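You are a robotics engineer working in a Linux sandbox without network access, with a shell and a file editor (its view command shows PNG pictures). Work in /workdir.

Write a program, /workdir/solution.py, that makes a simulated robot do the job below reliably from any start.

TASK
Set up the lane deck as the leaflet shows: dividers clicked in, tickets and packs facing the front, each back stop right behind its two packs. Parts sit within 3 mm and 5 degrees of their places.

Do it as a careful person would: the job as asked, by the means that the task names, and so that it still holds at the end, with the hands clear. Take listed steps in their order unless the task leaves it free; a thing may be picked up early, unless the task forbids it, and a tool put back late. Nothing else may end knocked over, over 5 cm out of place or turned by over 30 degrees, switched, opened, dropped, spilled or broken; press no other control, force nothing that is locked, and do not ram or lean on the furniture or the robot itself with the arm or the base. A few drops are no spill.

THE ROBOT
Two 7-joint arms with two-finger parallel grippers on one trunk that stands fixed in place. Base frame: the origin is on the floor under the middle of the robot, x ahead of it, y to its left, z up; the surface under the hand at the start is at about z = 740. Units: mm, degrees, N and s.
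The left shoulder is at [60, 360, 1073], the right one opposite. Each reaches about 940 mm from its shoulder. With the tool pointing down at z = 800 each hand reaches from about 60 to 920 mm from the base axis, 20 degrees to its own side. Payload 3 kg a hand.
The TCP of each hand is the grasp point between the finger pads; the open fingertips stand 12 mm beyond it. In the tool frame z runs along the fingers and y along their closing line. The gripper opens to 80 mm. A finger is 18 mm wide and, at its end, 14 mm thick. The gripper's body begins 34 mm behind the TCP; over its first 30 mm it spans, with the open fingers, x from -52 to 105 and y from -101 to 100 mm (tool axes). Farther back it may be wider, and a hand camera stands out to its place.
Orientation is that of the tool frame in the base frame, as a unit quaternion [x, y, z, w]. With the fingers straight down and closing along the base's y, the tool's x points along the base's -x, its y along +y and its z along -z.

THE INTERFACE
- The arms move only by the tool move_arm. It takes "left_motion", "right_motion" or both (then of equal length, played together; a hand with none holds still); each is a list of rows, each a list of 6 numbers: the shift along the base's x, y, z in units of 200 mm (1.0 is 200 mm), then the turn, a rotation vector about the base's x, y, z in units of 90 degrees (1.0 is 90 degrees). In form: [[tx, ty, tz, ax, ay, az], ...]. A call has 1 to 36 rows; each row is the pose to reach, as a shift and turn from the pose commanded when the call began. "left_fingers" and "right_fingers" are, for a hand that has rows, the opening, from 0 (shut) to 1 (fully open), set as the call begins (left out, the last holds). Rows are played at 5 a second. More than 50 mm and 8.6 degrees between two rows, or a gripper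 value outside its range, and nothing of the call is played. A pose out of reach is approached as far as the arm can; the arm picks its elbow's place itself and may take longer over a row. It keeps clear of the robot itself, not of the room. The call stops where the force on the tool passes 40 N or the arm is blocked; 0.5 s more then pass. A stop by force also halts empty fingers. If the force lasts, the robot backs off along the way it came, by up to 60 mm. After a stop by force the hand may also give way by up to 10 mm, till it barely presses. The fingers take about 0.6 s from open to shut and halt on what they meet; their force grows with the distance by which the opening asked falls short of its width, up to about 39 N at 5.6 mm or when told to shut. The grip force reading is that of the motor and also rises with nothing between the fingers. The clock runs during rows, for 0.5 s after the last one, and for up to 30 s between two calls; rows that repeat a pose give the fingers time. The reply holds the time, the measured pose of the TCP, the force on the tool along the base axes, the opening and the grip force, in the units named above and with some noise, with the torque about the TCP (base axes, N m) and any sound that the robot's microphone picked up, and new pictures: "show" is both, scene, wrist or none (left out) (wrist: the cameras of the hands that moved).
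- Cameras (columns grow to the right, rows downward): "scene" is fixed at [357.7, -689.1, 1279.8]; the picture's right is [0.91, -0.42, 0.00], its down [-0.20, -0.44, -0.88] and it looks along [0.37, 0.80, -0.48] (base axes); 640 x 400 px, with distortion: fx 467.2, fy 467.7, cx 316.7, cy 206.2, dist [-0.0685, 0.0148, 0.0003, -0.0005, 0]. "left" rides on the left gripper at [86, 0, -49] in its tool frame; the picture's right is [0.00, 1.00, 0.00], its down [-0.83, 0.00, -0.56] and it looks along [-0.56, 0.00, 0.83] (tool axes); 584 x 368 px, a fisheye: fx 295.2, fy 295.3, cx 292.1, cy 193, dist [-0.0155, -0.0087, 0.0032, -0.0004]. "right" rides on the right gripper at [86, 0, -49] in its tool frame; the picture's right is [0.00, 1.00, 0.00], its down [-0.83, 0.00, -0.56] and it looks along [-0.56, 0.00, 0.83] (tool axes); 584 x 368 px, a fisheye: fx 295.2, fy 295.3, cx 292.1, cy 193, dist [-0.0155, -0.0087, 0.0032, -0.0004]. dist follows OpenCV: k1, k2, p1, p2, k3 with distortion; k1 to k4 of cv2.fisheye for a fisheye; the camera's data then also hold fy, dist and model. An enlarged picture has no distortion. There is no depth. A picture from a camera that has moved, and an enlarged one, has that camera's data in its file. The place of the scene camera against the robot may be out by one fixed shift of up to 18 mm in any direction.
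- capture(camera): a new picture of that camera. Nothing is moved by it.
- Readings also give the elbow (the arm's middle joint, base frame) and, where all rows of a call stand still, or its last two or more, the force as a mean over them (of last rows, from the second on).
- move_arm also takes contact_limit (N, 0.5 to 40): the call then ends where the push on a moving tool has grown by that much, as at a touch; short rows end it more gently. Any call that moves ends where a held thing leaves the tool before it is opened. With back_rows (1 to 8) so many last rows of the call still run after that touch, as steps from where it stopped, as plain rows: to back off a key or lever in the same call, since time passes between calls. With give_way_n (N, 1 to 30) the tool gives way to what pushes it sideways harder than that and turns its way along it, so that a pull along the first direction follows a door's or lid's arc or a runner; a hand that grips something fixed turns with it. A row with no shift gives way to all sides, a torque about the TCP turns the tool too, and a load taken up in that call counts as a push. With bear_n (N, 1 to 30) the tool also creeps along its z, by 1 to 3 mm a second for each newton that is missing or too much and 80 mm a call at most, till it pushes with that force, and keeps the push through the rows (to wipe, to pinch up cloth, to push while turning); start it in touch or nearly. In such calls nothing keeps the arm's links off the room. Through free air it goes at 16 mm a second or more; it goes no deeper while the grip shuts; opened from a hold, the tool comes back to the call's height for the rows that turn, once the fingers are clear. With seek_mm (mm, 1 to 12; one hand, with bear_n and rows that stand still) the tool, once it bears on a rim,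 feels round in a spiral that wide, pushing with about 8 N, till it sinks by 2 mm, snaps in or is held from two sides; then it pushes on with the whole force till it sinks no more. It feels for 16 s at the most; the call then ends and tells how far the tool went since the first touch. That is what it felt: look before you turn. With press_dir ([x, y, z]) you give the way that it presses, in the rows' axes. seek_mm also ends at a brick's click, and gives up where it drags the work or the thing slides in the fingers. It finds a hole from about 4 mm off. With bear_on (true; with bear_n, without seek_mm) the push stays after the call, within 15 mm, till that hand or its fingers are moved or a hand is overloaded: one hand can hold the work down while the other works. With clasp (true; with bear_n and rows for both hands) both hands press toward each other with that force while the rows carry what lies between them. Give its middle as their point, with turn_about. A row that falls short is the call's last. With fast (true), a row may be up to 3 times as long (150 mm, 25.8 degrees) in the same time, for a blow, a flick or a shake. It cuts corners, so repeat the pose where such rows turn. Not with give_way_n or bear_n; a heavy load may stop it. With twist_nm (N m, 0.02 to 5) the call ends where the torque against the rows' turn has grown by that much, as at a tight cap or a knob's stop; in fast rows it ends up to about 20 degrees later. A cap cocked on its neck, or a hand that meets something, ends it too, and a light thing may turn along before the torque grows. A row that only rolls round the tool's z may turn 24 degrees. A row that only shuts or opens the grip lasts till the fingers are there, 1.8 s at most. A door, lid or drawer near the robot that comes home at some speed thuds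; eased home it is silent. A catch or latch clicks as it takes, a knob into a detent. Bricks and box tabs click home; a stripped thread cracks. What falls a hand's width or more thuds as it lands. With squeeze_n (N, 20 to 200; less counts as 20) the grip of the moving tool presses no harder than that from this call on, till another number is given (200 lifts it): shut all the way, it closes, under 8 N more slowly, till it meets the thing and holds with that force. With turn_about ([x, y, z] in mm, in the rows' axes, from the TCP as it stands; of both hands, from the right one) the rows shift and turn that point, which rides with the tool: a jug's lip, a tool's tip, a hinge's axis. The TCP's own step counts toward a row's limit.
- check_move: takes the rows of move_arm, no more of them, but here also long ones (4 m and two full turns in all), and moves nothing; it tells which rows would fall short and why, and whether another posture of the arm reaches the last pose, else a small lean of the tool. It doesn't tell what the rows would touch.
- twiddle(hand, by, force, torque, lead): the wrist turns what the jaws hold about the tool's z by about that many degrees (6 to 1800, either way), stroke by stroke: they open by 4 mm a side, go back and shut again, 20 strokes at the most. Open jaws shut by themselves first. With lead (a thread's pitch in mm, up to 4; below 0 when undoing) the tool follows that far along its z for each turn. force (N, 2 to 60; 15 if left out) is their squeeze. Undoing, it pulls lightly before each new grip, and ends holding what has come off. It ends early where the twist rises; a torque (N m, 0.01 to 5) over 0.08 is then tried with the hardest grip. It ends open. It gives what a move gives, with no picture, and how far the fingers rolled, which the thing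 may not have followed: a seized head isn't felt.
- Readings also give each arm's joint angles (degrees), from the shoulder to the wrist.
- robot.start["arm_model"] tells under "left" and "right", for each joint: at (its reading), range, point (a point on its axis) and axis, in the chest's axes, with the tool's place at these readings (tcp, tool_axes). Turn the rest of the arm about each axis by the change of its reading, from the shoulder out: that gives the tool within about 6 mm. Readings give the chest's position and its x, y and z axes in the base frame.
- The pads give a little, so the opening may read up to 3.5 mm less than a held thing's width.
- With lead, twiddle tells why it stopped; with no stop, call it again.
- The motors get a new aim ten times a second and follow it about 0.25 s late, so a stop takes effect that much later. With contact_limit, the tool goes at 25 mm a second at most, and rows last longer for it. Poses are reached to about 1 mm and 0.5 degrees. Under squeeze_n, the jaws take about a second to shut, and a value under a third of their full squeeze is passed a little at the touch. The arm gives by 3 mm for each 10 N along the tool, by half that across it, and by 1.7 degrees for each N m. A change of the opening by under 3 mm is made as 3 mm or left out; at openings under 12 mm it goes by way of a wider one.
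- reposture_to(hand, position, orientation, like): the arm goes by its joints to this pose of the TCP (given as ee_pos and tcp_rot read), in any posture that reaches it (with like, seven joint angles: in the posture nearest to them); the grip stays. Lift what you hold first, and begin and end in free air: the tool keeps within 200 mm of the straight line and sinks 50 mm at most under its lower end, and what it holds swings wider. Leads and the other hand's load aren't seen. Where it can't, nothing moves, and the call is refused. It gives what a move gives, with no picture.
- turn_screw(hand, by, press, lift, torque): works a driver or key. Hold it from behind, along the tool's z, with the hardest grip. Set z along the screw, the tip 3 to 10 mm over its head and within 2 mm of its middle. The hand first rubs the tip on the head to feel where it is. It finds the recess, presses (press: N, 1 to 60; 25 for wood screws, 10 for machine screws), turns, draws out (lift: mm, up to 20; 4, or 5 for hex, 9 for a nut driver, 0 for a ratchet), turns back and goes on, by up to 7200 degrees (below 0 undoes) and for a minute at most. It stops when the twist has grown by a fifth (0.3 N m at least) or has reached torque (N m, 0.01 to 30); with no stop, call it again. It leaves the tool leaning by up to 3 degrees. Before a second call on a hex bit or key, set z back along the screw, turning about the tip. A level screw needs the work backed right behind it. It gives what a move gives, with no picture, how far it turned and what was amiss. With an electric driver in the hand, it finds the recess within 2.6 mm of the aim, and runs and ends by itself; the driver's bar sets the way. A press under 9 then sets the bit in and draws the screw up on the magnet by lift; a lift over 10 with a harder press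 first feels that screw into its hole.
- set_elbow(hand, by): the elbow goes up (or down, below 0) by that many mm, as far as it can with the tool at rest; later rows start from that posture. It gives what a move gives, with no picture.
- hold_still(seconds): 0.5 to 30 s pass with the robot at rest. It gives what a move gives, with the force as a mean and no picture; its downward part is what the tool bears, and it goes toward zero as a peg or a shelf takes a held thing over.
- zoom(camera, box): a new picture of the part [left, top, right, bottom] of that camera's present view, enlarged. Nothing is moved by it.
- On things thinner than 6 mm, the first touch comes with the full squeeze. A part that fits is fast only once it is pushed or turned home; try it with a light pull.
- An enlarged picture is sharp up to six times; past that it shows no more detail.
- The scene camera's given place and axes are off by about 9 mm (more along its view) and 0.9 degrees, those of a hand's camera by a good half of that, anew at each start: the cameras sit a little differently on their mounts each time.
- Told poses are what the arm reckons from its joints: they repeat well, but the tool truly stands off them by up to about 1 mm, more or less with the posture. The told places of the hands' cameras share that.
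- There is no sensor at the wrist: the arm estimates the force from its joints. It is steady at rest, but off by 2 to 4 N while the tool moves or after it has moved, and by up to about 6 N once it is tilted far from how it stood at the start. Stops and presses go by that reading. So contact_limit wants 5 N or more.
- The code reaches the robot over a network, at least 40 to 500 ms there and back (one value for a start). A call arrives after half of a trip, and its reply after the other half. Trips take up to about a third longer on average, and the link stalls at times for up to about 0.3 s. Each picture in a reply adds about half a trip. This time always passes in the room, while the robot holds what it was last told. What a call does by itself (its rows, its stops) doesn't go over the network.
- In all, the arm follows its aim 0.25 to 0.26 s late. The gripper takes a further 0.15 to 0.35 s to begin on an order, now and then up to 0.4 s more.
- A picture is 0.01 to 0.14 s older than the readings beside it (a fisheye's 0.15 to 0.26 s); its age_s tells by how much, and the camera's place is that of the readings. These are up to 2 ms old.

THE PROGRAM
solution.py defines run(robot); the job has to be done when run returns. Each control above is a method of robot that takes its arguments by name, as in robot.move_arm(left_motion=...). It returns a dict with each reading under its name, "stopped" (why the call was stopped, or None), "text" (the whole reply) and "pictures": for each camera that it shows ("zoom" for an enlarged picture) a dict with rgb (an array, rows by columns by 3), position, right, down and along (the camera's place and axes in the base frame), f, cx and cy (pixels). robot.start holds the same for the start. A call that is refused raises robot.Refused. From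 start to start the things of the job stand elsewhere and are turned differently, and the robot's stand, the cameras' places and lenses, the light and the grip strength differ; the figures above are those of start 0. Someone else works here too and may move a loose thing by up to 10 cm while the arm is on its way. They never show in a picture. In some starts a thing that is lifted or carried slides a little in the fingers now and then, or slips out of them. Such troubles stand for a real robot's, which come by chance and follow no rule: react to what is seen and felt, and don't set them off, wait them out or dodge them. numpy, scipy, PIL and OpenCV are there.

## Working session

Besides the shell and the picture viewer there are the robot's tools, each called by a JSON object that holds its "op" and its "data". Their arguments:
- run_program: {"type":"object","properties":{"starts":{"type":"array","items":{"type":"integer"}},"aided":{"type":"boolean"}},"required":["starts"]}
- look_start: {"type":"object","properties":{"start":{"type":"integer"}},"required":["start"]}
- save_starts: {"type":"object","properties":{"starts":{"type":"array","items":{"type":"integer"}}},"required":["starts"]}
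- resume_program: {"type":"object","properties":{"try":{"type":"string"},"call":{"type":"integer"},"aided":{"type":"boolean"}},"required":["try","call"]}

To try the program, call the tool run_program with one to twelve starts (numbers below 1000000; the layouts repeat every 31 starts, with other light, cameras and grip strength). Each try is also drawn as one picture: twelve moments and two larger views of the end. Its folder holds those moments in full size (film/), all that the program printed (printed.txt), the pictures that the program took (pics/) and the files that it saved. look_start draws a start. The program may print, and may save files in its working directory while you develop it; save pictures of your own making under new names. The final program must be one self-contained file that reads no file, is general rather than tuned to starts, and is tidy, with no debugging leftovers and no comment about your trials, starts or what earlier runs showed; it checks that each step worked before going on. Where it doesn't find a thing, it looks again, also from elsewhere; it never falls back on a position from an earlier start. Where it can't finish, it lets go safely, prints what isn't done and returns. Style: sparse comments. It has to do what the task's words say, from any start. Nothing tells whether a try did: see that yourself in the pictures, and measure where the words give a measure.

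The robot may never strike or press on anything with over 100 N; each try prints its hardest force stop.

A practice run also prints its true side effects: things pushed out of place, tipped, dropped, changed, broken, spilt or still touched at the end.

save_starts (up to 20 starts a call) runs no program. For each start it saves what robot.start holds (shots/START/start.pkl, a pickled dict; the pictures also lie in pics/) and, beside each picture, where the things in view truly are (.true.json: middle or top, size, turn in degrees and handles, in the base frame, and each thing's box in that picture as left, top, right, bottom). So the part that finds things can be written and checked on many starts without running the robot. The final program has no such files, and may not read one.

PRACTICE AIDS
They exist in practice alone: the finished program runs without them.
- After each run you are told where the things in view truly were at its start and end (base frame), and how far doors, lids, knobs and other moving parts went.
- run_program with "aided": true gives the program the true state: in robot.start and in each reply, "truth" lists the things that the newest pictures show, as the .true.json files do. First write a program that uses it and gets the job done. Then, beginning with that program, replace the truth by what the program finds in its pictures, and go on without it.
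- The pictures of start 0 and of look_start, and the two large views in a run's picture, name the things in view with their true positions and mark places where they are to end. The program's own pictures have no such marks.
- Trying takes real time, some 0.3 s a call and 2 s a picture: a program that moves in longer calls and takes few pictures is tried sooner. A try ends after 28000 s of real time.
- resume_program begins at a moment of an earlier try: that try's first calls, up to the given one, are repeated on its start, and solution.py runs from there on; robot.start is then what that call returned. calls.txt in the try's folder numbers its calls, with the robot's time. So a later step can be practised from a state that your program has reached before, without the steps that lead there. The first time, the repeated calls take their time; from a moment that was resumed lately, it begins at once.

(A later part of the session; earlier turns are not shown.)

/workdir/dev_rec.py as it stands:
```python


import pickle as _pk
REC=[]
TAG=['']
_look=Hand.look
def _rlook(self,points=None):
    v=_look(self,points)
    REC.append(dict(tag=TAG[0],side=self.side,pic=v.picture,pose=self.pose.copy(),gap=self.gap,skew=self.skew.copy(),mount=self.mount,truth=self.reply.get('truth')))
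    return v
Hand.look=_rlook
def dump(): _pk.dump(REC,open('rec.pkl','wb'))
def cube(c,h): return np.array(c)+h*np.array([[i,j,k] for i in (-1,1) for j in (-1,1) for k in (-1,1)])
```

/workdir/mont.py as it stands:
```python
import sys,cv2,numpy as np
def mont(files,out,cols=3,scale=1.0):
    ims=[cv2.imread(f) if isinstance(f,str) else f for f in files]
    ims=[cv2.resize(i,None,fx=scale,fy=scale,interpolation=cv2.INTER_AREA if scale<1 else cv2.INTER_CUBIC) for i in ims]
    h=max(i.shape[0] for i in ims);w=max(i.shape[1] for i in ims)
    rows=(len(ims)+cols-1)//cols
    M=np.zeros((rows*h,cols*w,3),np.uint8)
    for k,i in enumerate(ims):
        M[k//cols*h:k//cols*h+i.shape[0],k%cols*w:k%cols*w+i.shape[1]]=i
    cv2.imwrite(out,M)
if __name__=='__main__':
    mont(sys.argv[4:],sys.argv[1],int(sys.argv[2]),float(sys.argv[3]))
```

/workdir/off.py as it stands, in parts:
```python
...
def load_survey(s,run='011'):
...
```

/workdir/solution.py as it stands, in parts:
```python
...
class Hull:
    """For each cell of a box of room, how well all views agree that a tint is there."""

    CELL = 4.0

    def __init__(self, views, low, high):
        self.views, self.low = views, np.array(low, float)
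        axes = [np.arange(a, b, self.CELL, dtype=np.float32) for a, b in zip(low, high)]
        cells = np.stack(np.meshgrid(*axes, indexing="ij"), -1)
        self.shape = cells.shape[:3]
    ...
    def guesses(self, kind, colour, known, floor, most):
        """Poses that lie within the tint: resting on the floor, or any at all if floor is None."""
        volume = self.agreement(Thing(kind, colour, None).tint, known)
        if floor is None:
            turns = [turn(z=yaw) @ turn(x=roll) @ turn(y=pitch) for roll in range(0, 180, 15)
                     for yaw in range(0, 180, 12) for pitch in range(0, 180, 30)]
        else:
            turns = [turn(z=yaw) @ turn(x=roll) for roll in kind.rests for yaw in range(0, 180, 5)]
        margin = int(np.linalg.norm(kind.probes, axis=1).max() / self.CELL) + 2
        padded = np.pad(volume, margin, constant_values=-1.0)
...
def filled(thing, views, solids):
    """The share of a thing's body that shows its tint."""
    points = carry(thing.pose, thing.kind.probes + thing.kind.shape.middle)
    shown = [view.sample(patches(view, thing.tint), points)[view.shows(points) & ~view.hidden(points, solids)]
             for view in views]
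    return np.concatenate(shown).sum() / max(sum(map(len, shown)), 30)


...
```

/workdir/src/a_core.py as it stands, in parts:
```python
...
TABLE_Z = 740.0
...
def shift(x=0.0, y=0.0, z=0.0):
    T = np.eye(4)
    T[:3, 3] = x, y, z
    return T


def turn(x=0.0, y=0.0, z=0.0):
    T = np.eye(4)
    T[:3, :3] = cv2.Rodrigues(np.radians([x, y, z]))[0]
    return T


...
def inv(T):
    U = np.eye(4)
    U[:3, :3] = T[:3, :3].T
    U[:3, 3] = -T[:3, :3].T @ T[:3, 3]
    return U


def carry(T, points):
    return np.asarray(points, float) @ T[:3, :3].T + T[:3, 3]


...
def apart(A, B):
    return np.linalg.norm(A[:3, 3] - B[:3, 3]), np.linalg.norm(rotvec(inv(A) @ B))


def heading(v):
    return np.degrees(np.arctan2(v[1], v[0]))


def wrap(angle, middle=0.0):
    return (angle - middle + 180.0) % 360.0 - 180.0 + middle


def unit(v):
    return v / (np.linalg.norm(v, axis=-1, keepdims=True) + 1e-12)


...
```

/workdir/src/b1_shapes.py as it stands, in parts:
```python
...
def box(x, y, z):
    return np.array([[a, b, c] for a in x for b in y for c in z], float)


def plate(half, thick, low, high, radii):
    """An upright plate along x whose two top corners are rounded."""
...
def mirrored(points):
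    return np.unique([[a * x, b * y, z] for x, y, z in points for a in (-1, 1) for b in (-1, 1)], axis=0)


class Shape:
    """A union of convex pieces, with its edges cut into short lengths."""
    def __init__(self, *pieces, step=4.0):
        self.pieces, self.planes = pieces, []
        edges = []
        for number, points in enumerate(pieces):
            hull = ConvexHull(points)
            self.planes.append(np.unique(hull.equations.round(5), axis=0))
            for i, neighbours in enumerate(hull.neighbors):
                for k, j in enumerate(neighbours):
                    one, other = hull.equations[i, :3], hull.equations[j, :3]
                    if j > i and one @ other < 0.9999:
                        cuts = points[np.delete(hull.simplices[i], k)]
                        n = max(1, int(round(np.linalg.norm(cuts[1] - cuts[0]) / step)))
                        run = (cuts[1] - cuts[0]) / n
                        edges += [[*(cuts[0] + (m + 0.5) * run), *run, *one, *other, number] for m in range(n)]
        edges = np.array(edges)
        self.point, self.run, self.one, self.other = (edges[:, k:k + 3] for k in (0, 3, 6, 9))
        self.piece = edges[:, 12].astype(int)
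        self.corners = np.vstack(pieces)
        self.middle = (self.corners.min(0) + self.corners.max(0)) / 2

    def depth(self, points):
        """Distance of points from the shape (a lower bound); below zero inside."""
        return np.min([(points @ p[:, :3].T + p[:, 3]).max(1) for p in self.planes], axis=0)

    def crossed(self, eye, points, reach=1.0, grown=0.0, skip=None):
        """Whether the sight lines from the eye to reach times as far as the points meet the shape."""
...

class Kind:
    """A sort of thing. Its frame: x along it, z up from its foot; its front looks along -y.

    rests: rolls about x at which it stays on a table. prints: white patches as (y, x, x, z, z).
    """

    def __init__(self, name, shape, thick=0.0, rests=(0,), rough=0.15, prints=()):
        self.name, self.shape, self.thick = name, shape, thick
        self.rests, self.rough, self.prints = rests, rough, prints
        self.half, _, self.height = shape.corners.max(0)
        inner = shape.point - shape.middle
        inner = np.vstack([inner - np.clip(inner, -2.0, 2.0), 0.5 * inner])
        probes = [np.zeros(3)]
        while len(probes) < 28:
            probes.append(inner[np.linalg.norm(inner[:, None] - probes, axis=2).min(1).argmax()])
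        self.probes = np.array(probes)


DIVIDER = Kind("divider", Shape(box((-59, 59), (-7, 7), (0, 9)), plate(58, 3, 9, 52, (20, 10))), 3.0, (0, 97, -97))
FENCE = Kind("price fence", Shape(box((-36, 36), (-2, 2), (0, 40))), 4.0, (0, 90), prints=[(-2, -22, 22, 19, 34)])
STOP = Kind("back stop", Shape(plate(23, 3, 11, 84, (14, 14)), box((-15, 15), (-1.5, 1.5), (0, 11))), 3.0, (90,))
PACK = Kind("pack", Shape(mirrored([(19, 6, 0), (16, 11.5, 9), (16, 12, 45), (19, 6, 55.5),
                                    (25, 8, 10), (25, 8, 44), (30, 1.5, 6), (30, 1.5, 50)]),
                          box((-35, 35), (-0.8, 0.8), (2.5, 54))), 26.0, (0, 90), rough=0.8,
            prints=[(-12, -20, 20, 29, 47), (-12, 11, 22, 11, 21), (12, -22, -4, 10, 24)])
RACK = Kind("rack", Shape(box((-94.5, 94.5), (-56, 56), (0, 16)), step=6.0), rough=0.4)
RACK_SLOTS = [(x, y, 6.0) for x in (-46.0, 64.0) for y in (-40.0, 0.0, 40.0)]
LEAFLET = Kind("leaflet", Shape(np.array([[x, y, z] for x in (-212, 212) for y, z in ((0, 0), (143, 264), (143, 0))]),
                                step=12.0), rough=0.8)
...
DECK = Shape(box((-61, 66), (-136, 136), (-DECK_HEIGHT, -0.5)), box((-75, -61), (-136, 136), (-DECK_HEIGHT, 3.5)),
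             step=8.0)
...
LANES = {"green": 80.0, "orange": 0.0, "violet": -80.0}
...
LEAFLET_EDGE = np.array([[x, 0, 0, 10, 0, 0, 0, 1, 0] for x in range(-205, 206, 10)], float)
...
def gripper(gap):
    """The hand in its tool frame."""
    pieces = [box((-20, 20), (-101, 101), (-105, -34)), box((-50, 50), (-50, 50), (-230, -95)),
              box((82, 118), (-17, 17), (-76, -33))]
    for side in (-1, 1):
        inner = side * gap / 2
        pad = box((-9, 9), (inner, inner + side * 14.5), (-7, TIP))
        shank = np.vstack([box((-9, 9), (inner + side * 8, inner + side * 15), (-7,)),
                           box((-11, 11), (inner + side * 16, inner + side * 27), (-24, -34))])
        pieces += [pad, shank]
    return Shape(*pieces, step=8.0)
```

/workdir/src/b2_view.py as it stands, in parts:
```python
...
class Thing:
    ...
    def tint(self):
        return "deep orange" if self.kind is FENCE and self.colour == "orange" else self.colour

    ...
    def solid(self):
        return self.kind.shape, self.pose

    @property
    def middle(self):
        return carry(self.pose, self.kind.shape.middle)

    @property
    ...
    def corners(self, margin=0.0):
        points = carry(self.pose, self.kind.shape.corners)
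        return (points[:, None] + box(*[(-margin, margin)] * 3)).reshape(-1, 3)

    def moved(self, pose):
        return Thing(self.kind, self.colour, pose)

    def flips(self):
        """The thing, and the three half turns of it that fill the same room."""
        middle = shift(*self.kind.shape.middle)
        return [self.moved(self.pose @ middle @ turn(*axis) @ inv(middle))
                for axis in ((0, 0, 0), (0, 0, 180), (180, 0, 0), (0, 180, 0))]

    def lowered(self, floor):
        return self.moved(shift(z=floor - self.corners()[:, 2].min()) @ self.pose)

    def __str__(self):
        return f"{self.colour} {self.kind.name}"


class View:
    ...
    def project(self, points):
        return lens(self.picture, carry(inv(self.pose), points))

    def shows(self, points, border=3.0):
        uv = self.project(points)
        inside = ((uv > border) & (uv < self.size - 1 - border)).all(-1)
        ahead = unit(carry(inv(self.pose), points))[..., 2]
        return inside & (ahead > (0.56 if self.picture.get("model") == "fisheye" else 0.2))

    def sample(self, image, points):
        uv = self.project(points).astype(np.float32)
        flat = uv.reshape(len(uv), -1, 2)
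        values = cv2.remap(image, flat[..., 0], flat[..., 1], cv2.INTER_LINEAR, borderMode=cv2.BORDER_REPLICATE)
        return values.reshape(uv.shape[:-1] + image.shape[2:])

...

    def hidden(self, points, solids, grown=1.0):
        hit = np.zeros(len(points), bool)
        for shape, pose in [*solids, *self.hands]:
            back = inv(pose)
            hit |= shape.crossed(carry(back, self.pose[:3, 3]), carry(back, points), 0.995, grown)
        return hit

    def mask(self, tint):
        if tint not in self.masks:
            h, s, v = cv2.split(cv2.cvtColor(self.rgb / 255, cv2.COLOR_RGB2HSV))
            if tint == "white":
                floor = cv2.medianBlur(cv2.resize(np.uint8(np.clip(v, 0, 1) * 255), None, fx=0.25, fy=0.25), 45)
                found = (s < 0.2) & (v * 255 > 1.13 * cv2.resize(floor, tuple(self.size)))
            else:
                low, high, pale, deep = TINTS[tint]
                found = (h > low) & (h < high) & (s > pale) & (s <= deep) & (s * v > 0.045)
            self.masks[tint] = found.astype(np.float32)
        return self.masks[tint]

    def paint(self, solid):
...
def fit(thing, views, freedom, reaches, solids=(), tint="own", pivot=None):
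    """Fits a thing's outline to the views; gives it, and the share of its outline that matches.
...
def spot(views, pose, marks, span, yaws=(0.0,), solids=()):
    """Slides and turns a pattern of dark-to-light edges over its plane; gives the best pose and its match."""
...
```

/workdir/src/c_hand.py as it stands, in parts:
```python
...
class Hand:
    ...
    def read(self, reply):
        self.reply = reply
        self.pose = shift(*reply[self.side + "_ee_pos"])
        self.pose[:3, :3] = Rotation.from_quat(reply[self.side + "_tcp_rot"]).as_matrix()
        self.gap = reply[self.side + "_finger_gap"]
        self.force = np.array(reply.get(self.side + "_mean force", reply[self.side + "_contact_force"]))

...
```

```bash
cd /workdir && python3 - <<'EOF'
s=open('src/b1_shapes.py').read()
a=s.index('class Kind:'); b=s.index("RACK = Kind(")
s=s[:a]+'''class Kind:
    """A sort of thing. Its frame: x along it, z up from its foot; its front looks along -y.

    rests: rolls about x at which it stays on a table. prints: white patches as (y, x, x, z, z).
    bridge: half the widest gap in its colour. bulk: the room that it takes up, if not its shape.
    """

    def __init__(self, name, shape, rests=(0,), rough=0.15, prints=(), bridge=0.0, bulk=None):
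        self.name, self.shape, self.bulk = name, shape, bulk or shape
        self.rests, self.rough, self.prints, self.bridge = rests, rough, prints, bridge
        self.half, _, self.height = self.bulk.corners.max(0)
        inner = shape.point - shape.middle
        inner = np.vstack([inner - np.clip(inner, -2.0, 2.0), 0.5 * inner])
        probes = [np.zeros(3)]
        while len(probes) < 28:
            probes.append(inner[np.linalg.norm(inner[:, None] - probes, axis=2).min(1).argmax()])
        self.probes = np.array(probes)


DIVIDER = Kind("divider", Shape(box((-59, 59), (-7, 7), (0, 9)), plate(58, 3, 9, 52, (20, 10))), (0, 97, -97))
FENCE = Kind("price fence", Shape(box((-36, 36), (-2, 2), (0, 40))), (90,), prints=[(-2, -22, 22, 19, 34)], bridge=9.0)
STOP = Kind("back stop", Shape(plate(23, 3, 11, 84, (14, 14)), box((-15, 15), (-1.5, 1.5), (0, 11))), (90,))
PACK = Kind("pack", Shape(mirrored([(19, 6, 0), (16, 11.5, 9), (16, 12, 45), (19, 6, 56),
                                    (25, 8, 10), (25, 8, 44), (30, 1.5, 6), (30, 1.5, 50)]),
                          box((-35, 35), (-0.8, 0.8), (2.5, 54))), (0, 90), rough=0.8,
            prints=[(-12, -20, 20, 29, 47), (-12, 11, 22, 11, 21), (12, -22, -4, 10, 24)], bridge=11.0,
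            bulk=Shape(box((-36, 36), (-13, 13), (0, 56))))
'''+s[b:]
s=s.replace('''(0, 16)), step=6.0), rough=0.4)''','''(0, 16)), step=6.0), rough=0.4, bridge=28.0)''')
s=s.replace('''        self.middle = (self.corners.min(0) + self.corners.max(0)) / 2
''','''        self.middle = (self.corners.min(0) + self.corners.max(0)) / 2
        self.radius = np.linalg.norm(self.corners - self.middle, axis=1).max()
        self.skin = np.vstack([self.point, self.corners])
''')
s=s.replace('''    pieces = [box((-20, 20), (-101, 101), (-105, -34)), box((-50, 50), (-50, 50), (-230, -95)),
              box((82, 118), (-17, 17), (-76, -33))]''','''    pieces = [box((-20, 20), (-101, 101), (-105, -34)), box((-50, 50), (-50, 50), (-230, -95)),
              box((82, 118), (-17, 17), (-76, -33)), box((20, 82), (-8, 8), (-110, -55))]''')
s=s.replace('''        shank = np.vstack([box((-9, 9), (inner + side * 8, inner + side * 15), (-7,)),
                           box((-11, 11), (inner + side * 16, inner + side * 27), (-24, -34))])''','''        shank = np.vstack([box((-9, 9), (inner + side * 6, inner + side * 14.5), (-7,)),
                           box((-11, 11), (inner + side * 14, inner + side * 27), (-24, -34))])''')
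s=s.replace("    return Shape(*pieces, step=8.0)","    return Shape(*pieces, step=6.0)")
s+='''

def clearance(solid, others, enough=30.0):
    """Least distance from a solid, a (shape, pose) pair, to the others; below zero where they overlap."""
    shape, back = solid[0], inv(solid[1])
    for other, pose in others:
        T = back @ pose
        if shape.depth(carry(T, other.middle[None]))[0] - other.radius < enough:
            enough = min(enough, shape.depth(carry(T, other.skin)).min(), other.depth(carry(inv(T), shape.skin)).min())
    return enough


def hidden(eye, points, solids, grown=1.0):
    hit = np.zeros(len(points), bool)
    for shape, pose in solids:
        back = inv(pose)
        start, ends = carry(back, eye), carry(back, points)
        if np.linalg.norm(np.cross(unit(ends - start), shape.middle - start), axis=1).min(initial=1e9) < shape.radius:
            hit |= shape.crossed(start, ends, 0.995, grown)
    return hit
'''
open('src/b1_shapes.py','w').write(s)

s=open('src/b2_view.py').read()
a=s.index('    def hidden(self'); b=s.index('    def mask(self')
s=s[:a]+'''    def hidden(self, points, solids, grown=1.0):
        return hidden(self.pose[:3, 3], points, [*solids, *self.hands], grown)

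'''+s[b:]
s=s.replace('''        return self.kind.shape, self.pose
''','''        return self.kind.shape, self.pose

    @property
    def bulk(self):
        return self.kind.bulk, self.pose
''')
s=s.replace('''        return f"{self.colour} {self.kind.name}"''','''        return f"{self.colour} {self.kind.name}" if self.colour in LANES else self.kind.name''')
open('src/b2_view.py','w').write(s)
EOF
cat > src/b3_search.py <<'EOF'


# ---------------------------------------------------------------- searching

LEVEL = (12.0, 12.0, 0.01, 0.01, 0.01, 12.0)
FREE = (12.0, 12.0, 12.0, 15.0, 15.0, 15.0)


def distances(mask):
    return cv2.distanceTransform(np.uint8(~mask), cv2.DIST_L2, 3)


def patches(view, thing, scale):
    """Where a thing's tint shows, with the prints on it filled in."""
    reach = thing.kind.bridge * scale
    mask = view.mask(thing.tint) > 0
    return mask | (distances(distances(mask) > reach) > reach) if reach else mask


def filled(thing, views, solids):
    """The share of a thing's body that shows its tint."""
    points = carry(thing.pose, thing.kind.probes + thing.kind.shape.middle)
    shown = [view.sample(np.float32(patches(view, thing, view.scale(thing.middle))), points)
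             [view.shows(points) & ~view.hidden(points, solids)] for view in views]
    return np.concatenate([np.zeros(0)] + shown).sum() / max(sum(map(len, shown)), 8)


def print_match(thing, views, solids):
    """How well the white prints lie where they should: up to 1, below 0 for the wrong way round."""
    kind, scores = thing.kind, [0.0]
    for view in views if kind.prints else ():
        eye = unit(carry(inv(thing.pose), view.pose[:3, 3]) - kind.shape.middle)
        x, z = np.mgrid[-24:24.1:2.0, 8:kind.height - 5:2.0].reshape(2, -1)
        y = np.sign(eye[1]) * abs(kind.prints[0][0])
        points = carry(thing.pose, np.c_[x, np.full(len(x), y), z])
        seen = view.shows(points) & ~view.hidden(points, solids)
        if abs(eye[1]) > 0.25 and seen.sum() > 30:
            due = np.any([(side == y) & (x >= a) & (x <= b) & (z >= c) & (z <= d) for side, a, b, c, d in kind.prints], 0)
            white = 1.0 - view.sample(view.mask(thing.colour), points)
            scores.append((np.where(due, white - 0.35, 0.1 - white) * seen).sum() / 150.0)
    return float(np.sum(scores))


def right_way_round(thing, views, solids, freedom, pivot=None):
    """Of a thing's half turns, the one that the views show; without clear signs, the thing as it is."""
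    tried = []
    for number, flip in enumerate(thing.flips()):
        flip, support = fit(flip, views, freedom, (4, 2), solids, pivot=pivot)
        tried.append((support + print_match(flip, views, solids) + 0.015 * (number == 0), flip))
    return max(tried, key=lambda entry: entry[0])[1]


def settled(thing):
    """The thing laid exactly into a resting pose on the table, if it is close to one."""
    for roll in (0, 180, *thing.kind.rests, *np.negative(thing.kind.rests)):
        pose = turn(z=heading(thing.pose[:, 0])) @ turn(x=roll)
        rest = thing.moved(shift(*(thing.middle - carry(pose, thing.kind.shape.middle))) @ pose).lowered(TABLE_Z)
        if abs(rest.middle[2] - thing.middle[2]) < 2.5 and apart(rest.pose, thing.pose)[1] < 4.0:
            return rest
    return None


def overlap(one, other):
    points = carry(inv(other.pose) @ one.pose, one.kind.probes + one.kind.shape.middle)
    return (other.kind.shape.depth(points) < 1.0).mean() > 0.2


class Hull:
    """For each cell of a box of room, how well all views agree that a tint is there."""

    CELL = 4.0

    def __init__(self, views, low, high):
        self.views, self.low = views, np.array(low, float)
        axes = [np.arange(a, b, self.CELL, dtype=np.float32) for a, b in zip(low, high)]
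        cells = np.stack(np.meshgrid(*axes, indexing="ij"), -1)
        self.shape = cells.shape[:3]
        cells = cells.reshape(len(cells), -1, 3)
        self.maps = [np.where(view.shows(cells)[..., None], view.project(cells), -9).astype(np.float32)
                     for view in views]
        self.count = np.maximum(2.0, sum(uv[..., 0] > 0 for uv in self.maps))

    def agreement(self, sort, known):
        total = 0.0
        for view, uv in zip(self.views, self.maps):
            scale = view.scale(view.pose[:3, 3] + view.pose[:3, 2] * (TABLE_Z - view.pose[2, 3]) / view.pose[2, 2])
            image = np.clip(1.0 - distances(patches(view, sort, scale)) / (3.0 * scale), -2.0, 1.0).astype(np.float32)
            for other in ("blue", *LANES):
                image[(view.mask(other) > 0) & (image < -0.3)] = -0.3
            for solid in [thing.solid for thing in known] + view.hands:
                image[view.paint(solid)] = 0.0
            total = total + cv2.remap(image, uv, None, cv2.INTER_LINEAR)
        return (total / self.count).reshape(self.shape).astype(np.float32)

    def guesses(self, sort, known, floor, most):
        """Poses that lie within the tint: resting on the floor, or any at all if floor is None."""
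        kind, volume = sort.kind, self.agreement(sort, known)
        if floor is None:
            turns = [turn(z=yaw) @ turn(x=roll) @ turn(y=pitch) for roll in range(0, 180, 15)
                     for yaw in range(0, 180, 12) for pitch in range(0, 180, 30)]
        else:
            turns = [turn(z=yaw) @ turn(x=roll) for roll in kind.rests for yaw in range(0, 180, 5)]
        margin = int(np.linalg.norm(kind.probes, axis=1).max() / self.CELL) + 2
        padded = np.pad(volume, margin, constant_values=-1.0)
        padded[:, :, margin - 1] = padded[:, :, margin]
        strides = np.array(padded.strides) // padded.itemsize
        cells = np.argwhere(volume > max(0.25, np.partition(volume.ravel(), -4000)[-4000] if floor is None else 0))
        found = []
        for T in turns:
            pose, some = T @ shift(*-kind.shape.middle), cells
            if floor is not None:
                pose = sort.moved(pose).lowered(floor).pose
                some = cells[cells[:, 2] == round((carry(pose, kind.shape.middle)[2] - self.low[2]) / self.CELL)]
            steps = np.rint(carry(T, kind.probes) / self.CELL).astype(int) @ strides
            score = padded.ravel()[((some + margin) @ strides)[:, None] + steps].mean(1)
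            found += [(score[i], self.low + some[i] * self.CELL, T, pose)
                      for i in np.argsort(-score)[:3 if floor is None else 40]]
        chosen = []
        for score, middle, T, pose in sorted(found, key=lambda entry: -entry[0]):
            if score < 0.15 or len(chosen) == most:
                break
            if all(np.linalg.norm(middle - at) > 14 or np.abs(np.diag(T.T @ U)).min() < 0.94 for at, U, _ in chosen):
                chosen.append((middle, T, sort.moved(shift(*middle * [1, 1, floor is None]) @ pose)))
        return [thing for _, _, thing in chosen]

    def seek(self, sort, known, fixed, wanted, floor=TABLE_Z, least=0.3):
        """Finds up to the wanted number of things of a sort besides the known ones; fixed solids may hide them."""
        found = []
        while len(found) < wanted:
            solids = [thing.solid for thing in known + found] + fixed
            tried = []
            for guess in self.guesses(sort, known + found, floor, 4 + 3 * (wanted - len(found)) + 8 * (floor is None)):
                views = [view for view in self.views if view.shows(guess.corners()).mean() > 0.5]
                thing, support = fit(guess, views, FREE if floor is None else LEVEL, (8, 5, 3), solids)
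                if clearance(thing.solid, fixed) > -4.0:
                    tried.append((support * filled(thing, views, solids), thing, views))
            before = len(found)
            for support, thing, views in sorted(tried, key=lambda entry: -entry[0]):
                if support > least and len(found) < wanted and not any(overlap(thing, other) for other in known + found):
                    found.append(right_way_round(thing, views, solids, FREE if floor is None else LEVEL))
            if len(found) == before:
                break
        return found
EOF
cat > t7.py <<'EOF'
from off import *
for s in (33,34,47,51,54,56,57,37):
    deck,V,truth=load_survey(s)
    Lf,m=spot(V,shift(870,-150,740)@turn(z=-90),LEAFLET_EDGE,(260,130),np.arange(-24,25,2))
    lf,sp=fit(Thing(LEAFLET,None,Lf),V,LEVEL,(14,8,4)); print(s,'leaflet',Lf[:2,3],heading(Lf[:,0]).round(1),round(m,2),lf.pose[:2,3],heading(lf.pose[:,0]).round(1),round(sp,2))
    hull=Hull(V,(380,-620,742),(1000,620,830))
    known=[];fixed=[(DECK,deck),lf.solid]
    for kind,col,n in ((DIVIDER,'blue',4),(PACK,'green',2),(PACK,'violet',2),(PACK,'orange',2),(RACK,'wood',1)):
        t0=time.time();F=hull.seek(Thing(kind,col,None),known,fixed,n);known+=F
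        def bad(t):
            if kind is RACK: return t.middle,heading(t.pose[:,0]).round(1),round(fit(t,V,LEVEL,(3,))[1],2)
            c=[x for x in truth if t.kind.name.split()[-1] in x['name']];x=min(c,key=lambda x:np.linalg.norm(x['centre']-t.middle))
            return round(np.linalg.norm(x['centre']-t.middle),1),round(wrap(heading(t.pose[:,0])-x['yaw']-90*(kind is DIVIDER))),round(t.pose[2,2],1)
        print('  ',kind.name,col,len(F),round(time.time()-t0,1),*[bad(t) for t in F],end='')
    print()
EOF
python3 t7.py 2>&1 | sed 's/array//g; s/np.float64//g'
```

```text
cal 10 [623.59  10.76 767.15] 0.10642183393192814 [ 3.   -2.53 -0.7  -0.34  0.25 -0.21] [-1.56  4.21  1.15  0.09 -0.58 -0.54] [0.13 0.2  0.25 0.04 0.02 0.02]
33 leaflet [858.38 -81.55] -92.0 0.76 [858.96 -78.73] -92.5 0.79
   divider blue 4 2.3 ((1.1), 179, (1.0)) ((1.1), 180, (1.0)) ((1.7), -180, (1.0)) ((2.1), 0, (-0.1))   pack green 2 1.1 ((1.0), -1, (1.0)) ((1.2), 1, (1.0))   pack violet 2 1.3 ((1.0), -1, (1.0)) ((3.3), -2, (1.0))   pack orange 2 1.2 ((4.4), 1, (1.0)) ((4.7), -3, (-1.0))   rack wood 1 1.5 (([809.35, 277.86, 748.  ]), (67.5), (0.62))
cal 10 [624.23 -90.29 767.57] 0.042805860412443913 [ 2.32 -3.2   4.17 -0.01 -0.25  0.06] [ 1.67  1.04 -1.84 -0.18  0.16  0.24] [0.25 0.28 0.14 0.04 0.03 0.01]
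34 leaflet [ 806.29 -246.4 ] -100.0 0.76 [ 806.66 -245.16] -99.1 0.79
   divider blue 4 2.2 ((1.4), -179, (1.0)) ((1.1), 180, (1.0)) ((1.2), 180, (1.0)) ((1.5), -180, (1.0))   pack green 2 0.9 ((1.8), 1, (1.0)) ((0.8), -3, (1.0))   pack violet 2 1.1 ((1.2), -2, (1.0)) ((1.8), -2, (1.0))   pack orange 2 1.0 ((2.5), 3, (1.0)) ((2.3), -2, (1.0))   rack wood 1 1.4 (([769.21, 111.75, 748.  ]), (90.7), (0.65))
cal 10 [623.86 110.15 767.77] -0.03650240364857188 [ 1.16 -3.4   2.8   0.13 -0.52  0.19] [ 2.98 -2.85 -4.79  0.44  0.16  0.22] [0.19 0.21 0.19 0.04 0.02 0.02]
47 leaflet [ 817.64 -134.55] -78.0 0.7 [ 815.82 -125.21] -78.6 0.81
   divider blue 4 2.5 ((0.2), 0, (-0.1)) ((0.3), 0, (-0.1)) ((0.7), -180, (1.0)) ((0.8), 180, (1.0))   pack green 2 1.0 ((1.3), -1, (1.0)) ((0.7), -2, (1.0))   pack violet 2 1.1 ((1.0), 0, (1.0)) ((0.5), -3, (1.0))   pack orange 2 1.2 ((3.3), 2, (1.0)) ((1.3), 1, (1.0))   rack wood 0 0.4
cal 10 [624.08  60.23 767.55] 0.03729259959374873 [ 1.38  3.31  6.44 -0.79 -0.17  0.24] [-3.07 -1.01  4.66 -0.2   0.01  0.1 ] [0.14 0.15 0.17 0.02 0.01 0.01]
51 leaflet [ 854.08 -123.04] -86.0 0.74 [ 852.95 -116.08] -85.5 0.77
   divider blue 4 2.7 ((0.8), 180, (1.0)) ((0.8), -180, (1.0)) ((0.8), -180, (1.0)) ((1.1), -180, (1.0))   pack green 2 1.5 ((0.5), 1, (1.0)) ((1.4), -2, (1.0))   pack violet 2 1.5 ((1.2), 0, (1.0)) ((1.5), -1, (1.0))   pack orange 2 1.2 ((1.9), 1, (1.0)) ((3.4), 0, (1.0))   rack wood 1 1.6 (([825.6 , 304.01, 747.99]), (113.3), (0.64))
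cal 10 [623.17 -90.88 767.58] -0.000472417127739787 [-1.43 -4.34  4.52  0.34  0.37 -0.  ] [-0.27 -4.98 -6.86 -0.39 -0.15  0.34] [0.11 0.17 0.21 0.03 0.01 0.03]
54 leaflet [ 859.71 -320.01] -84.0 0.74 [ 860.4  -317.58] -84.4 0.82
   divider blue 4 2.4 ((1.6), -180, (1.0)) ((2.1), 180, (1.0)) ((2.3), 180, (1.0)) ((1.8), 0, (1.0))   pack green 2 1.2 ((1.5), 2, (1.0)) ((2.4), 1, (1.0))   pack violet 2 1.4 ((3.2), -4, (1.0)) ((1.6), 2, (1.0))   pack orange 2 1.2 ((1.8), 5, (1.0)) ((1.1), -2, (1.0))   rack wood 1 1.6 (([777.74,  97.65, 748.  ]), (99.0), (0.62))
cal 10 [674.03  10.73 767.91] 0.23067352467911148 [ 4.93  1.07 -5.34  0.34  0.08 -0.2 ] [-4.07 -0.71  8.03 -0.41  0.28  0.6 ] [0.13 0.16 0.17 0.02 0.01 0.02]
56 leaflet [905.32 -72.72] -88.0 0.51 [905.45 -70.04] -88.8 0.76
   divider blue 4 2.6 ((0.6), -179, (1.0)) ((0.6), 180, (1.0)) ((0.9), -180, (1.0)) ((0.7), 180, (1.0))   pack green 2 1.5 ((1.1), 1, (1.0)) ((0.6), -1, (1.0))   pack violet 2 1.6 ((0.8), -2, (1.0)) ((0.8), 0, (1.0))   pack orange 2 1.3 ((2.2), 0, (1.0)) ((2.6), 0, (1.0))   rack wood 1 1.7 (([847.54, 265.02, 747.99]), (106.3), (0.61))
cal 10 [623.51  60.91 767.14] -0.004544514929452308 [-2.98  4.35 -3.46 -0.51  0.17  0.18] [-2.89  0.22 -3.14  0.23 -0.38  0.29] [6.24 1.43 2.75 0.19 0.76 0.47]
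57 leaflet [866.4  -29.46] -94.0 0.64 [866.79 -28.03] -94.0 0.78
   divider blue 4 2.7 ((0.2), 0, (-0.1)) ((0.4), -180, (1.0)) ((0.7), -180, (1.0)) ((0.7), -180, (1.0))   pack green 2 1.4 ((1.5), 5, (1.0)) ((0.9), 0, (1.0))   pack violet 2 1.3 ((1.4), -1, (1.0)) ((1.2), -2, (1.0))   pack orange 2 1.4 ((2.0), -1, (1.0)) ((1.0), 4, (1.0))   rack wood 1 1.5 (([770.59, 260.51, 747.99]), (86.4), (0.59))
cal 10 [623.22  10.3  767.14] 0.10228459620659791 [-1.41  0.71 -3.81  0.41 -0.2   0.21] [-0.93 -0.93 -3.64 -0.01  0.25  0.25] [0.13 0.22 0.2  0.04 0.02 0.02]
37 leaflet [805.07 -80.29] -98.0 0.8 [806.17 -75.23] -98.8 0.79
   divider blue 4 2.7 ((1.3), 180, (1.0)) ((0.7), 180, (1.0)) ((1.3), 180, (1.0)) ((1.5), 180, (1.0))   pack green 2 1.2 ((1.5), -1, (1.0)) ((0.4), 2, (1.0))   pack violet 2 1.1 ((1.0), 0, (1.0)) ((1.0), -2, (1.0))   pack orange 2 1.2 ((0.6), 3, (1.0)) ((0.7), -1, (1.0))   rack wood 1 1.7 (([861.57, 263.05, 748.  ]), (101.9), (0.52))
```

```bash
cd /workdir && ls && cat mk.sh && cat src/a_core.py && cat src/b1_shapes.py
```

```text
__pycache__
base.py
cache_011_33.pkl
cache_011_34.pkl
cache_011_37.pkl
cache_011_47.pkl
cache_011_51.pkl
cache_011_54.pkl
cache_011_56.pkl
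cache_011_57.pkl
deckfit.pkl
dev_rec.py
dv.py
exp.py
fitdeck.py
hull.py
hulls.pkl
mk.sh
mont.py
off.py
pics
rec0.pkl
rec1.pkl
runs
shots
solution.py
src
start0
stats.py
t1.py
t2.py
t3.py
t4.py
t5.py
t6.py
t7.py
t8.py
v
#!/bin/bash
cd /workdir; cat src/*.py dev_rec.py ${1:-exp.py} > solution.py; python3 -m py_compile solution.py
"""Sets up the lane deck: dividers, price fences, two rows of packs, back stops."""
from functools import lru_cache

import cv2
import numpy as np
from scipy.ndimage import gaussian_filter1d
from scipy.spatial import ConvexHull
from scipy.spatial.transform import Rotation

# Poses are 4x4 matrices in the base frame; mm, degrees, N.
UP = np.array([0.0, 0.0, 1.0])
FINGERS_DOWN = np.diag([-1.0, 1.0, -1.0, 1.0])
TIP = 12.0
TABLE_Z = 740.0


class Trouble(Exception):
    """A step did not work."""


def shift(x=0.0, y=0.0, z=0.0):
    T = np.eye(4)
    T[:3, 3] = x, y, z
    return T


def turn(x=0.0, y=0.0, z=0.0):
    T = np.eye(4)
    T[:3, :3] = cv2.Rodrigues(np.radians([x, y, z]))[0]
    return T


def twist(v):
    return shift(*v[:3]) @ turn(*v[3:6])


def inv(T):
    U = np.eye(4)
    U[:3, :3] = T[:3, :3].T
    U[:3, 3] = -T[:3, :3].T @ T[:3, 3]
    return U


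def carry(T, points):
    return np.asarray(points, float) @ T[:3, :3].T + T[:3, 3]


def rotvec(T):
    return Rotation.from_matrix(T[:3, :3]).as_rotvec(degrees=True)


def apart(A, B):
    return np.linalg.norm(A[:3, 3] - B[:3, 3]), np.linalg.norm(rotvec(inv(A) @ B))


def heading(v):
    return np.degrees(np.arctan2(v[1], v[0]))


def wrap(angle, middle=0.0):
    return (angle - middle + 180.0) % 360.0 - 180.0 + middle


def unit(v):
    return v / (np.linalg.norm(v, axis=-1, keepdims=True) + 1e-12)


def tool(point, yaw, pitch=0.0):
    """Fingers down; at yaw 0 the camera looks along +x, and pitch tips its view down."""
    return shift(*point) @ turn(z=yaw) @ turn(y=pitch) @ FINGERS_DOWN


def at_height(T, z):
    return shift(z=z - T[2, 3]) @ T


def solve(residuals, x, rounds=2):
    """Gauss-Newton; residuals(x) gives (measurements, priors), the former weighted robustly."""
    for _ in range(rounds):
        n = len(residuals(x)[0])
        r = np.concatenate(residuals(x))
        J = np.array([np.concatenate(residuals(x + 1e-3 * e)) - r for e in np.eye(len(x))]).T / 1e-3
        step, w = np.zeros(len(x)), np.ones(len(r))
        for softness in (8.0, 4.0, 2.0, 2.0):
            w[:n] = 1.0 / (1.0 + ((r + J @ step)[:n] / softness) ** 2)
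            step = np.linalg.solve(J.T @ (J * w[:, None]) + 1e-9 * np.eye(len(x)), -J.T @ (w * r))
        x = x + step
    return x


def told_pose(picture):
    T = shift(*picture["position"])
    u, _, vt = np.linalg.svd(np.array([picture["right"], picture["down"], picture["along"]], float).T)
    T[:3, :3] = u @ vt
    return T


def lens(picture, local):
    """Pixels of points given in the camera's own axes."""
    x, y, z = local[..., 0], local[..., 1], local[..., 2]
    if picture.get("model") == "fisheye":
        r = np.hypot(x, y) + 1e-9
        t = np.minimum(np.arctan2(r, z), 1.5)
        k = picture["dist"]
        s = t * (1 + t * t * (k[0] + t * t * (k[1] + t * t * (k[2] + t * t * k[3])))) / r
    else:
        s = 1.0 / np.maximum(z, 1.0)
    return np.stack([picture["cx"] + picture["f"] * x * s,
                     picture["cy"] + picture.get("fy", picture["f"]) * y * s], -1)


# ---------------------------------------------------------------- shapes

def box(x, y, z):
    return np.array([[a, b, c] for a in x for b in y for c in z], float)


def plate(half, thick, low, high, radii):
    """An upright plate along x whose two top corners are rounded."""
    profile = [(-half, low), (half, low)]
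    for side, r in zip((-1, 1), radii):
        profile += [(side * (half - r + r * np.cos(a)), high - r + r * np.sin(a))
                    for a in np.linspace(0, np.pi / 2, 5)]
    return np.array([[x, y, z] for x, z in profile for y in (-thick / 2, thick / 2)])


def mirrored(points):
    return np.unique([[a * x, b * y, z] for x, y, z in points for a in (-1, 1) for b in (-1, 1)], axis=0)


class Shape:
    """A union of convex pieces, with its edges cut into short lengths."""

    def __init__(self, *pieces, step=4.0):
        self.pieces, self.planes = pieces, []
        edges = []
        for number, points in enumerate(pieces):
            hull = ConvexHull(points)
            self.planes.append(np.unique(hull.equations.round(5), axis=0))
            for i, neighbours in enumerate(hull.neighbors):
                for k, j in enumerate(neighbours):
                    one, other = hull.equations[i, :3], hull.equations[j, :3]
                    if j > i and one @ other < 0.9999:
                        cuts = points[np.delete(hull.simplices[i], k)]
                        n = max(1, int(round(np.linalg.norm(cuts[1] - cuts[0]) / step)))
                        run = (cuts[1] - cuts[0]) / n
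                        edges += [[*(cuts[0] + (m + 0.5) * run), *run, *one, *other, number] for m in range(n)]
        edges = np.array(edges)
        self.point, self.run, self.one, self.other = (edges[:, k:k + 3] for k in (0, 3, 6, 9))
        self.piece = edges[:, 12].astype(int)
        self.corners = np.vstack(pieces)
        self.middle = (self.corners.min(0) + self.corners.max(0)) / 2
        self.radius = np.linalg.norm(self.corners - self.middle, axis=1).max()
        self.skin = np.vstack([self.point, self.corners])

    def depth(self, points):
        """Distance of points from the shape (a lower bound); below zero inside."""
        return np.min([(points @ p[:, :3].T + p[:, 3]).max(1) for p in self.planes], axis=0)

    def crossed(self, eye, points, reach=1.0, grown=0.0, skip=None):
        """Whether the sight lines from the eye to reach times as far as the points meet the shape."""
        hit = np.zeros(len(points), bool)
        for number, planes in enumerate(self.planes):
            height = planes[:, :3] @ eye + planes[:, 3] - grown
            if height.max() <= 0:
                continue
            rate = (points - eye) @ planes[:, :3].T
            t = -height / np.where(np.abs(rate) < 1e-9, 1e-9, rate)
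            enter = np.where(rate < 0, t, 0.0).max(1)
            leave = np.where(rate >= 0, t, reach).min(1)
            hit |= (enter < np.minimum(leave, reach)) & (True if skip is None else skip != number)
        return hit


class Kind:
    """A sort of thing. Its frame: x along it, z up from its foot; its front looks along -y.

    rests: rolls about x at which it stays on a table. prints: white patches as (y, x, x, z, z).
    bridge: half the widest gap in its colour. bulk: the room that it takes up, if not its shape.
    """

    def __init__(self, name, shape, rests=(0,), rough=0.15, prints=(), bridge=0.0, bulk=None):
        self.name, self.shape, self.bulk = name, shape, bulk or shape
        self.rests, self.rough, self.prints, self.bridge = rests, rough, prints, bridge
        self.half, _, self.height = self.bulk.corners.max(0)
        inner = shape.point - shape.middle
        inner = np.vstack([inner - np.clip(inner, -2.0, 2.0), 0.5 * inner])
        probes = [np.zeros(3)]
        while len(probes) < 28:
            probes.append(inner[np.linalg.norm(inner[:, None] - probes, axis=2).min(1).argmax()])
        self.probes = np.array(probes)


DIVIDER = Kind("divider", Shape(box((-59, 59), (-7, 7), (0, 9)), plate(58, 3, 9, 52, (20, 10))), (0, 97, -97))
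FENCE = Kind("price fence", Shape(box((-36, 36), (-2, 2), (0, 40))), (90,), prints=[(-2, -22, 22, 19, 34)], bridge=9.0)
STOP = Kind("back stop", Shape(plate(23, 3, 11, 84, (14, 14)), box((-15, 15), (-1.5, 1.5), (0, 11))), (90,))
PACK = Kind("pack", Shape(mirrored([(19, 6, 0), (16, 11.5, 9), (16, 12, 45), (19, 6, 56),
                                    (25, 8, 10), (25, 8, 44), (30, 1.5, 6), (30, 1.5, 50)]),
                          box((-35, 35), (-0.8, 0.8), (2.5, 54))), (0, 90), rough=0.8,
            prints=[(-12, -20, 20, 29, 47), (-12, 11, 22, 11, 21), (12, -22, -4, 10, 24)], bridge=11.0,
            bulk=Shape(box((-36, 36), (-13, 13), (0, 56))))
RACK = Kind("rack", Shape(box((-94.5, 94.5), (-56, 56), (0, 16)), step=6.0), rough=0.4, bridge=28.0)
RACK_SLOTS = [(x, y, 6.0) for x in (-46.0, 64.0) for y in (-40.0, 0.0, 40.0)]
LEAFLET = Kind("leaflet", Shape(np.array([[x, y, z] for x in (-212, 212) for y, z in ((0, 0), (143, 264), (143, 0))]),
                                step=12.0), rough=0.8)

# The deck's frame: x to the back, y to the left, z up from the floor of its lanes.
DECK_HEIGHT = 28.0
DECK = Shape(box((-61, 66), (-136, 136), (-DECK_HEIGHT, -0.5)), box((-75, -61), (-136, 136), (-DECK_HEIGHT, 3.5)),
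             step=8.0)
GROOVES = (-120.0, -40.0, 40.0, 120.0)
LANES = {"green": 80.0, "orange": 0.0, "violet": -80.0}
FENCE_X, PACK_X, STOP_X = -68.0, (-46.0, -18.0), 0.0


def hole_rims():
    """Rims of the deck's holes: point, run, and direction away from the hole."""
    holes = [(0.0, y, -0.4, 59.8, 7.5) for y in GROOVES]
    for y in LANES.values():
        holes += [(STOP_X, y, -0.4, 2.25, 15.55), (STOP_X + 28, y, -0.4, 2.25, 15.55), (FENCE_X, y, 3.6, 2.75, 36.7)]
    rims = []
    for x, y, z, *halves in holes:
        for axis in (0, 1):
            out, run = np.eye(3)[axis], np.eye(3)[1 - axis]
            span = max(halves[1 - axis] - 1.5, 1.0)
            n = int(np.ceil(span / 5.0))
            for side in ((1,) if halves[axis] > 50 else (-1, 1)):
                for k in range(n):
                    point = [x, y, z] + side * halves[axis] * out + ((2 * k + 1) / n - 1) * span * run
                    rims.append([*point, *(2 * span / n * run), *(side * out)])
    return np.array(rims)


RIMS = hole_rims()
LEAFLET_EDGE = np.array([[x, 0, 0, 10, 0, 0, 0, 1, 0] for x in range(-205, 206, 10)], float)


@lru_cache(maxsize=None)
def gripper(gap):
    """The hand in its tool frame."""
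    pieces = [box((-20, 20), (-101, 101), (-105, -34)), box((-50, 50), (-50, 50), (-230, -95)),
              box((82, 118), (-17, 17), (-76, -33)), box((20, 82), (-8, 8), (-110, -55))]
    for side in (-1, 1):
        inner = side * gap / 2
        pad = box((-9, 9), (inner, inner + side * 14.5), (-7, TIP))
        shank = np.vstack([box((-9, 9), (inner + side * 6, inner + side * 14.5), (-7,)),
                           box((-11, 11), (inner + side * 14, inner + side * 27), (-24, -34))])
        pieces += [pad, shank]
    return Shape(*pieces, step=6.0)


def clearance(solid, others, enough=30.0):
    """Least distance from a solid, a (shape, pose) pair, to the others; below zero where they overlap."""
    shape, back = solid[0], inv(solid[1])
    for other, pose in others:
        T = back @ pose
        if shape.depth(carry(T, other.middle[None]))[0] - other.radius < enough:
            enough = min(enough, shape.depth(carry(T, other.skin)).min(), other.depth(carry(inv(T), shape.skin)).min())
    return enough


def hidden(eye, points, solids, grown=1.0):
    hit = np.zeros(len(points), bool)
    for shape, pose in solids:
        back = inv(pose)
        start, ends = carry(back, eye), carry(back, points)
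        if np.linalg.norm(np.cross(unit(ends - start), shape.middle - start), axis=1).min(initial=1e9) < shape.radius:
            hit |= shape.crossed(start, ends, 0.995, grown)
    return hit
```

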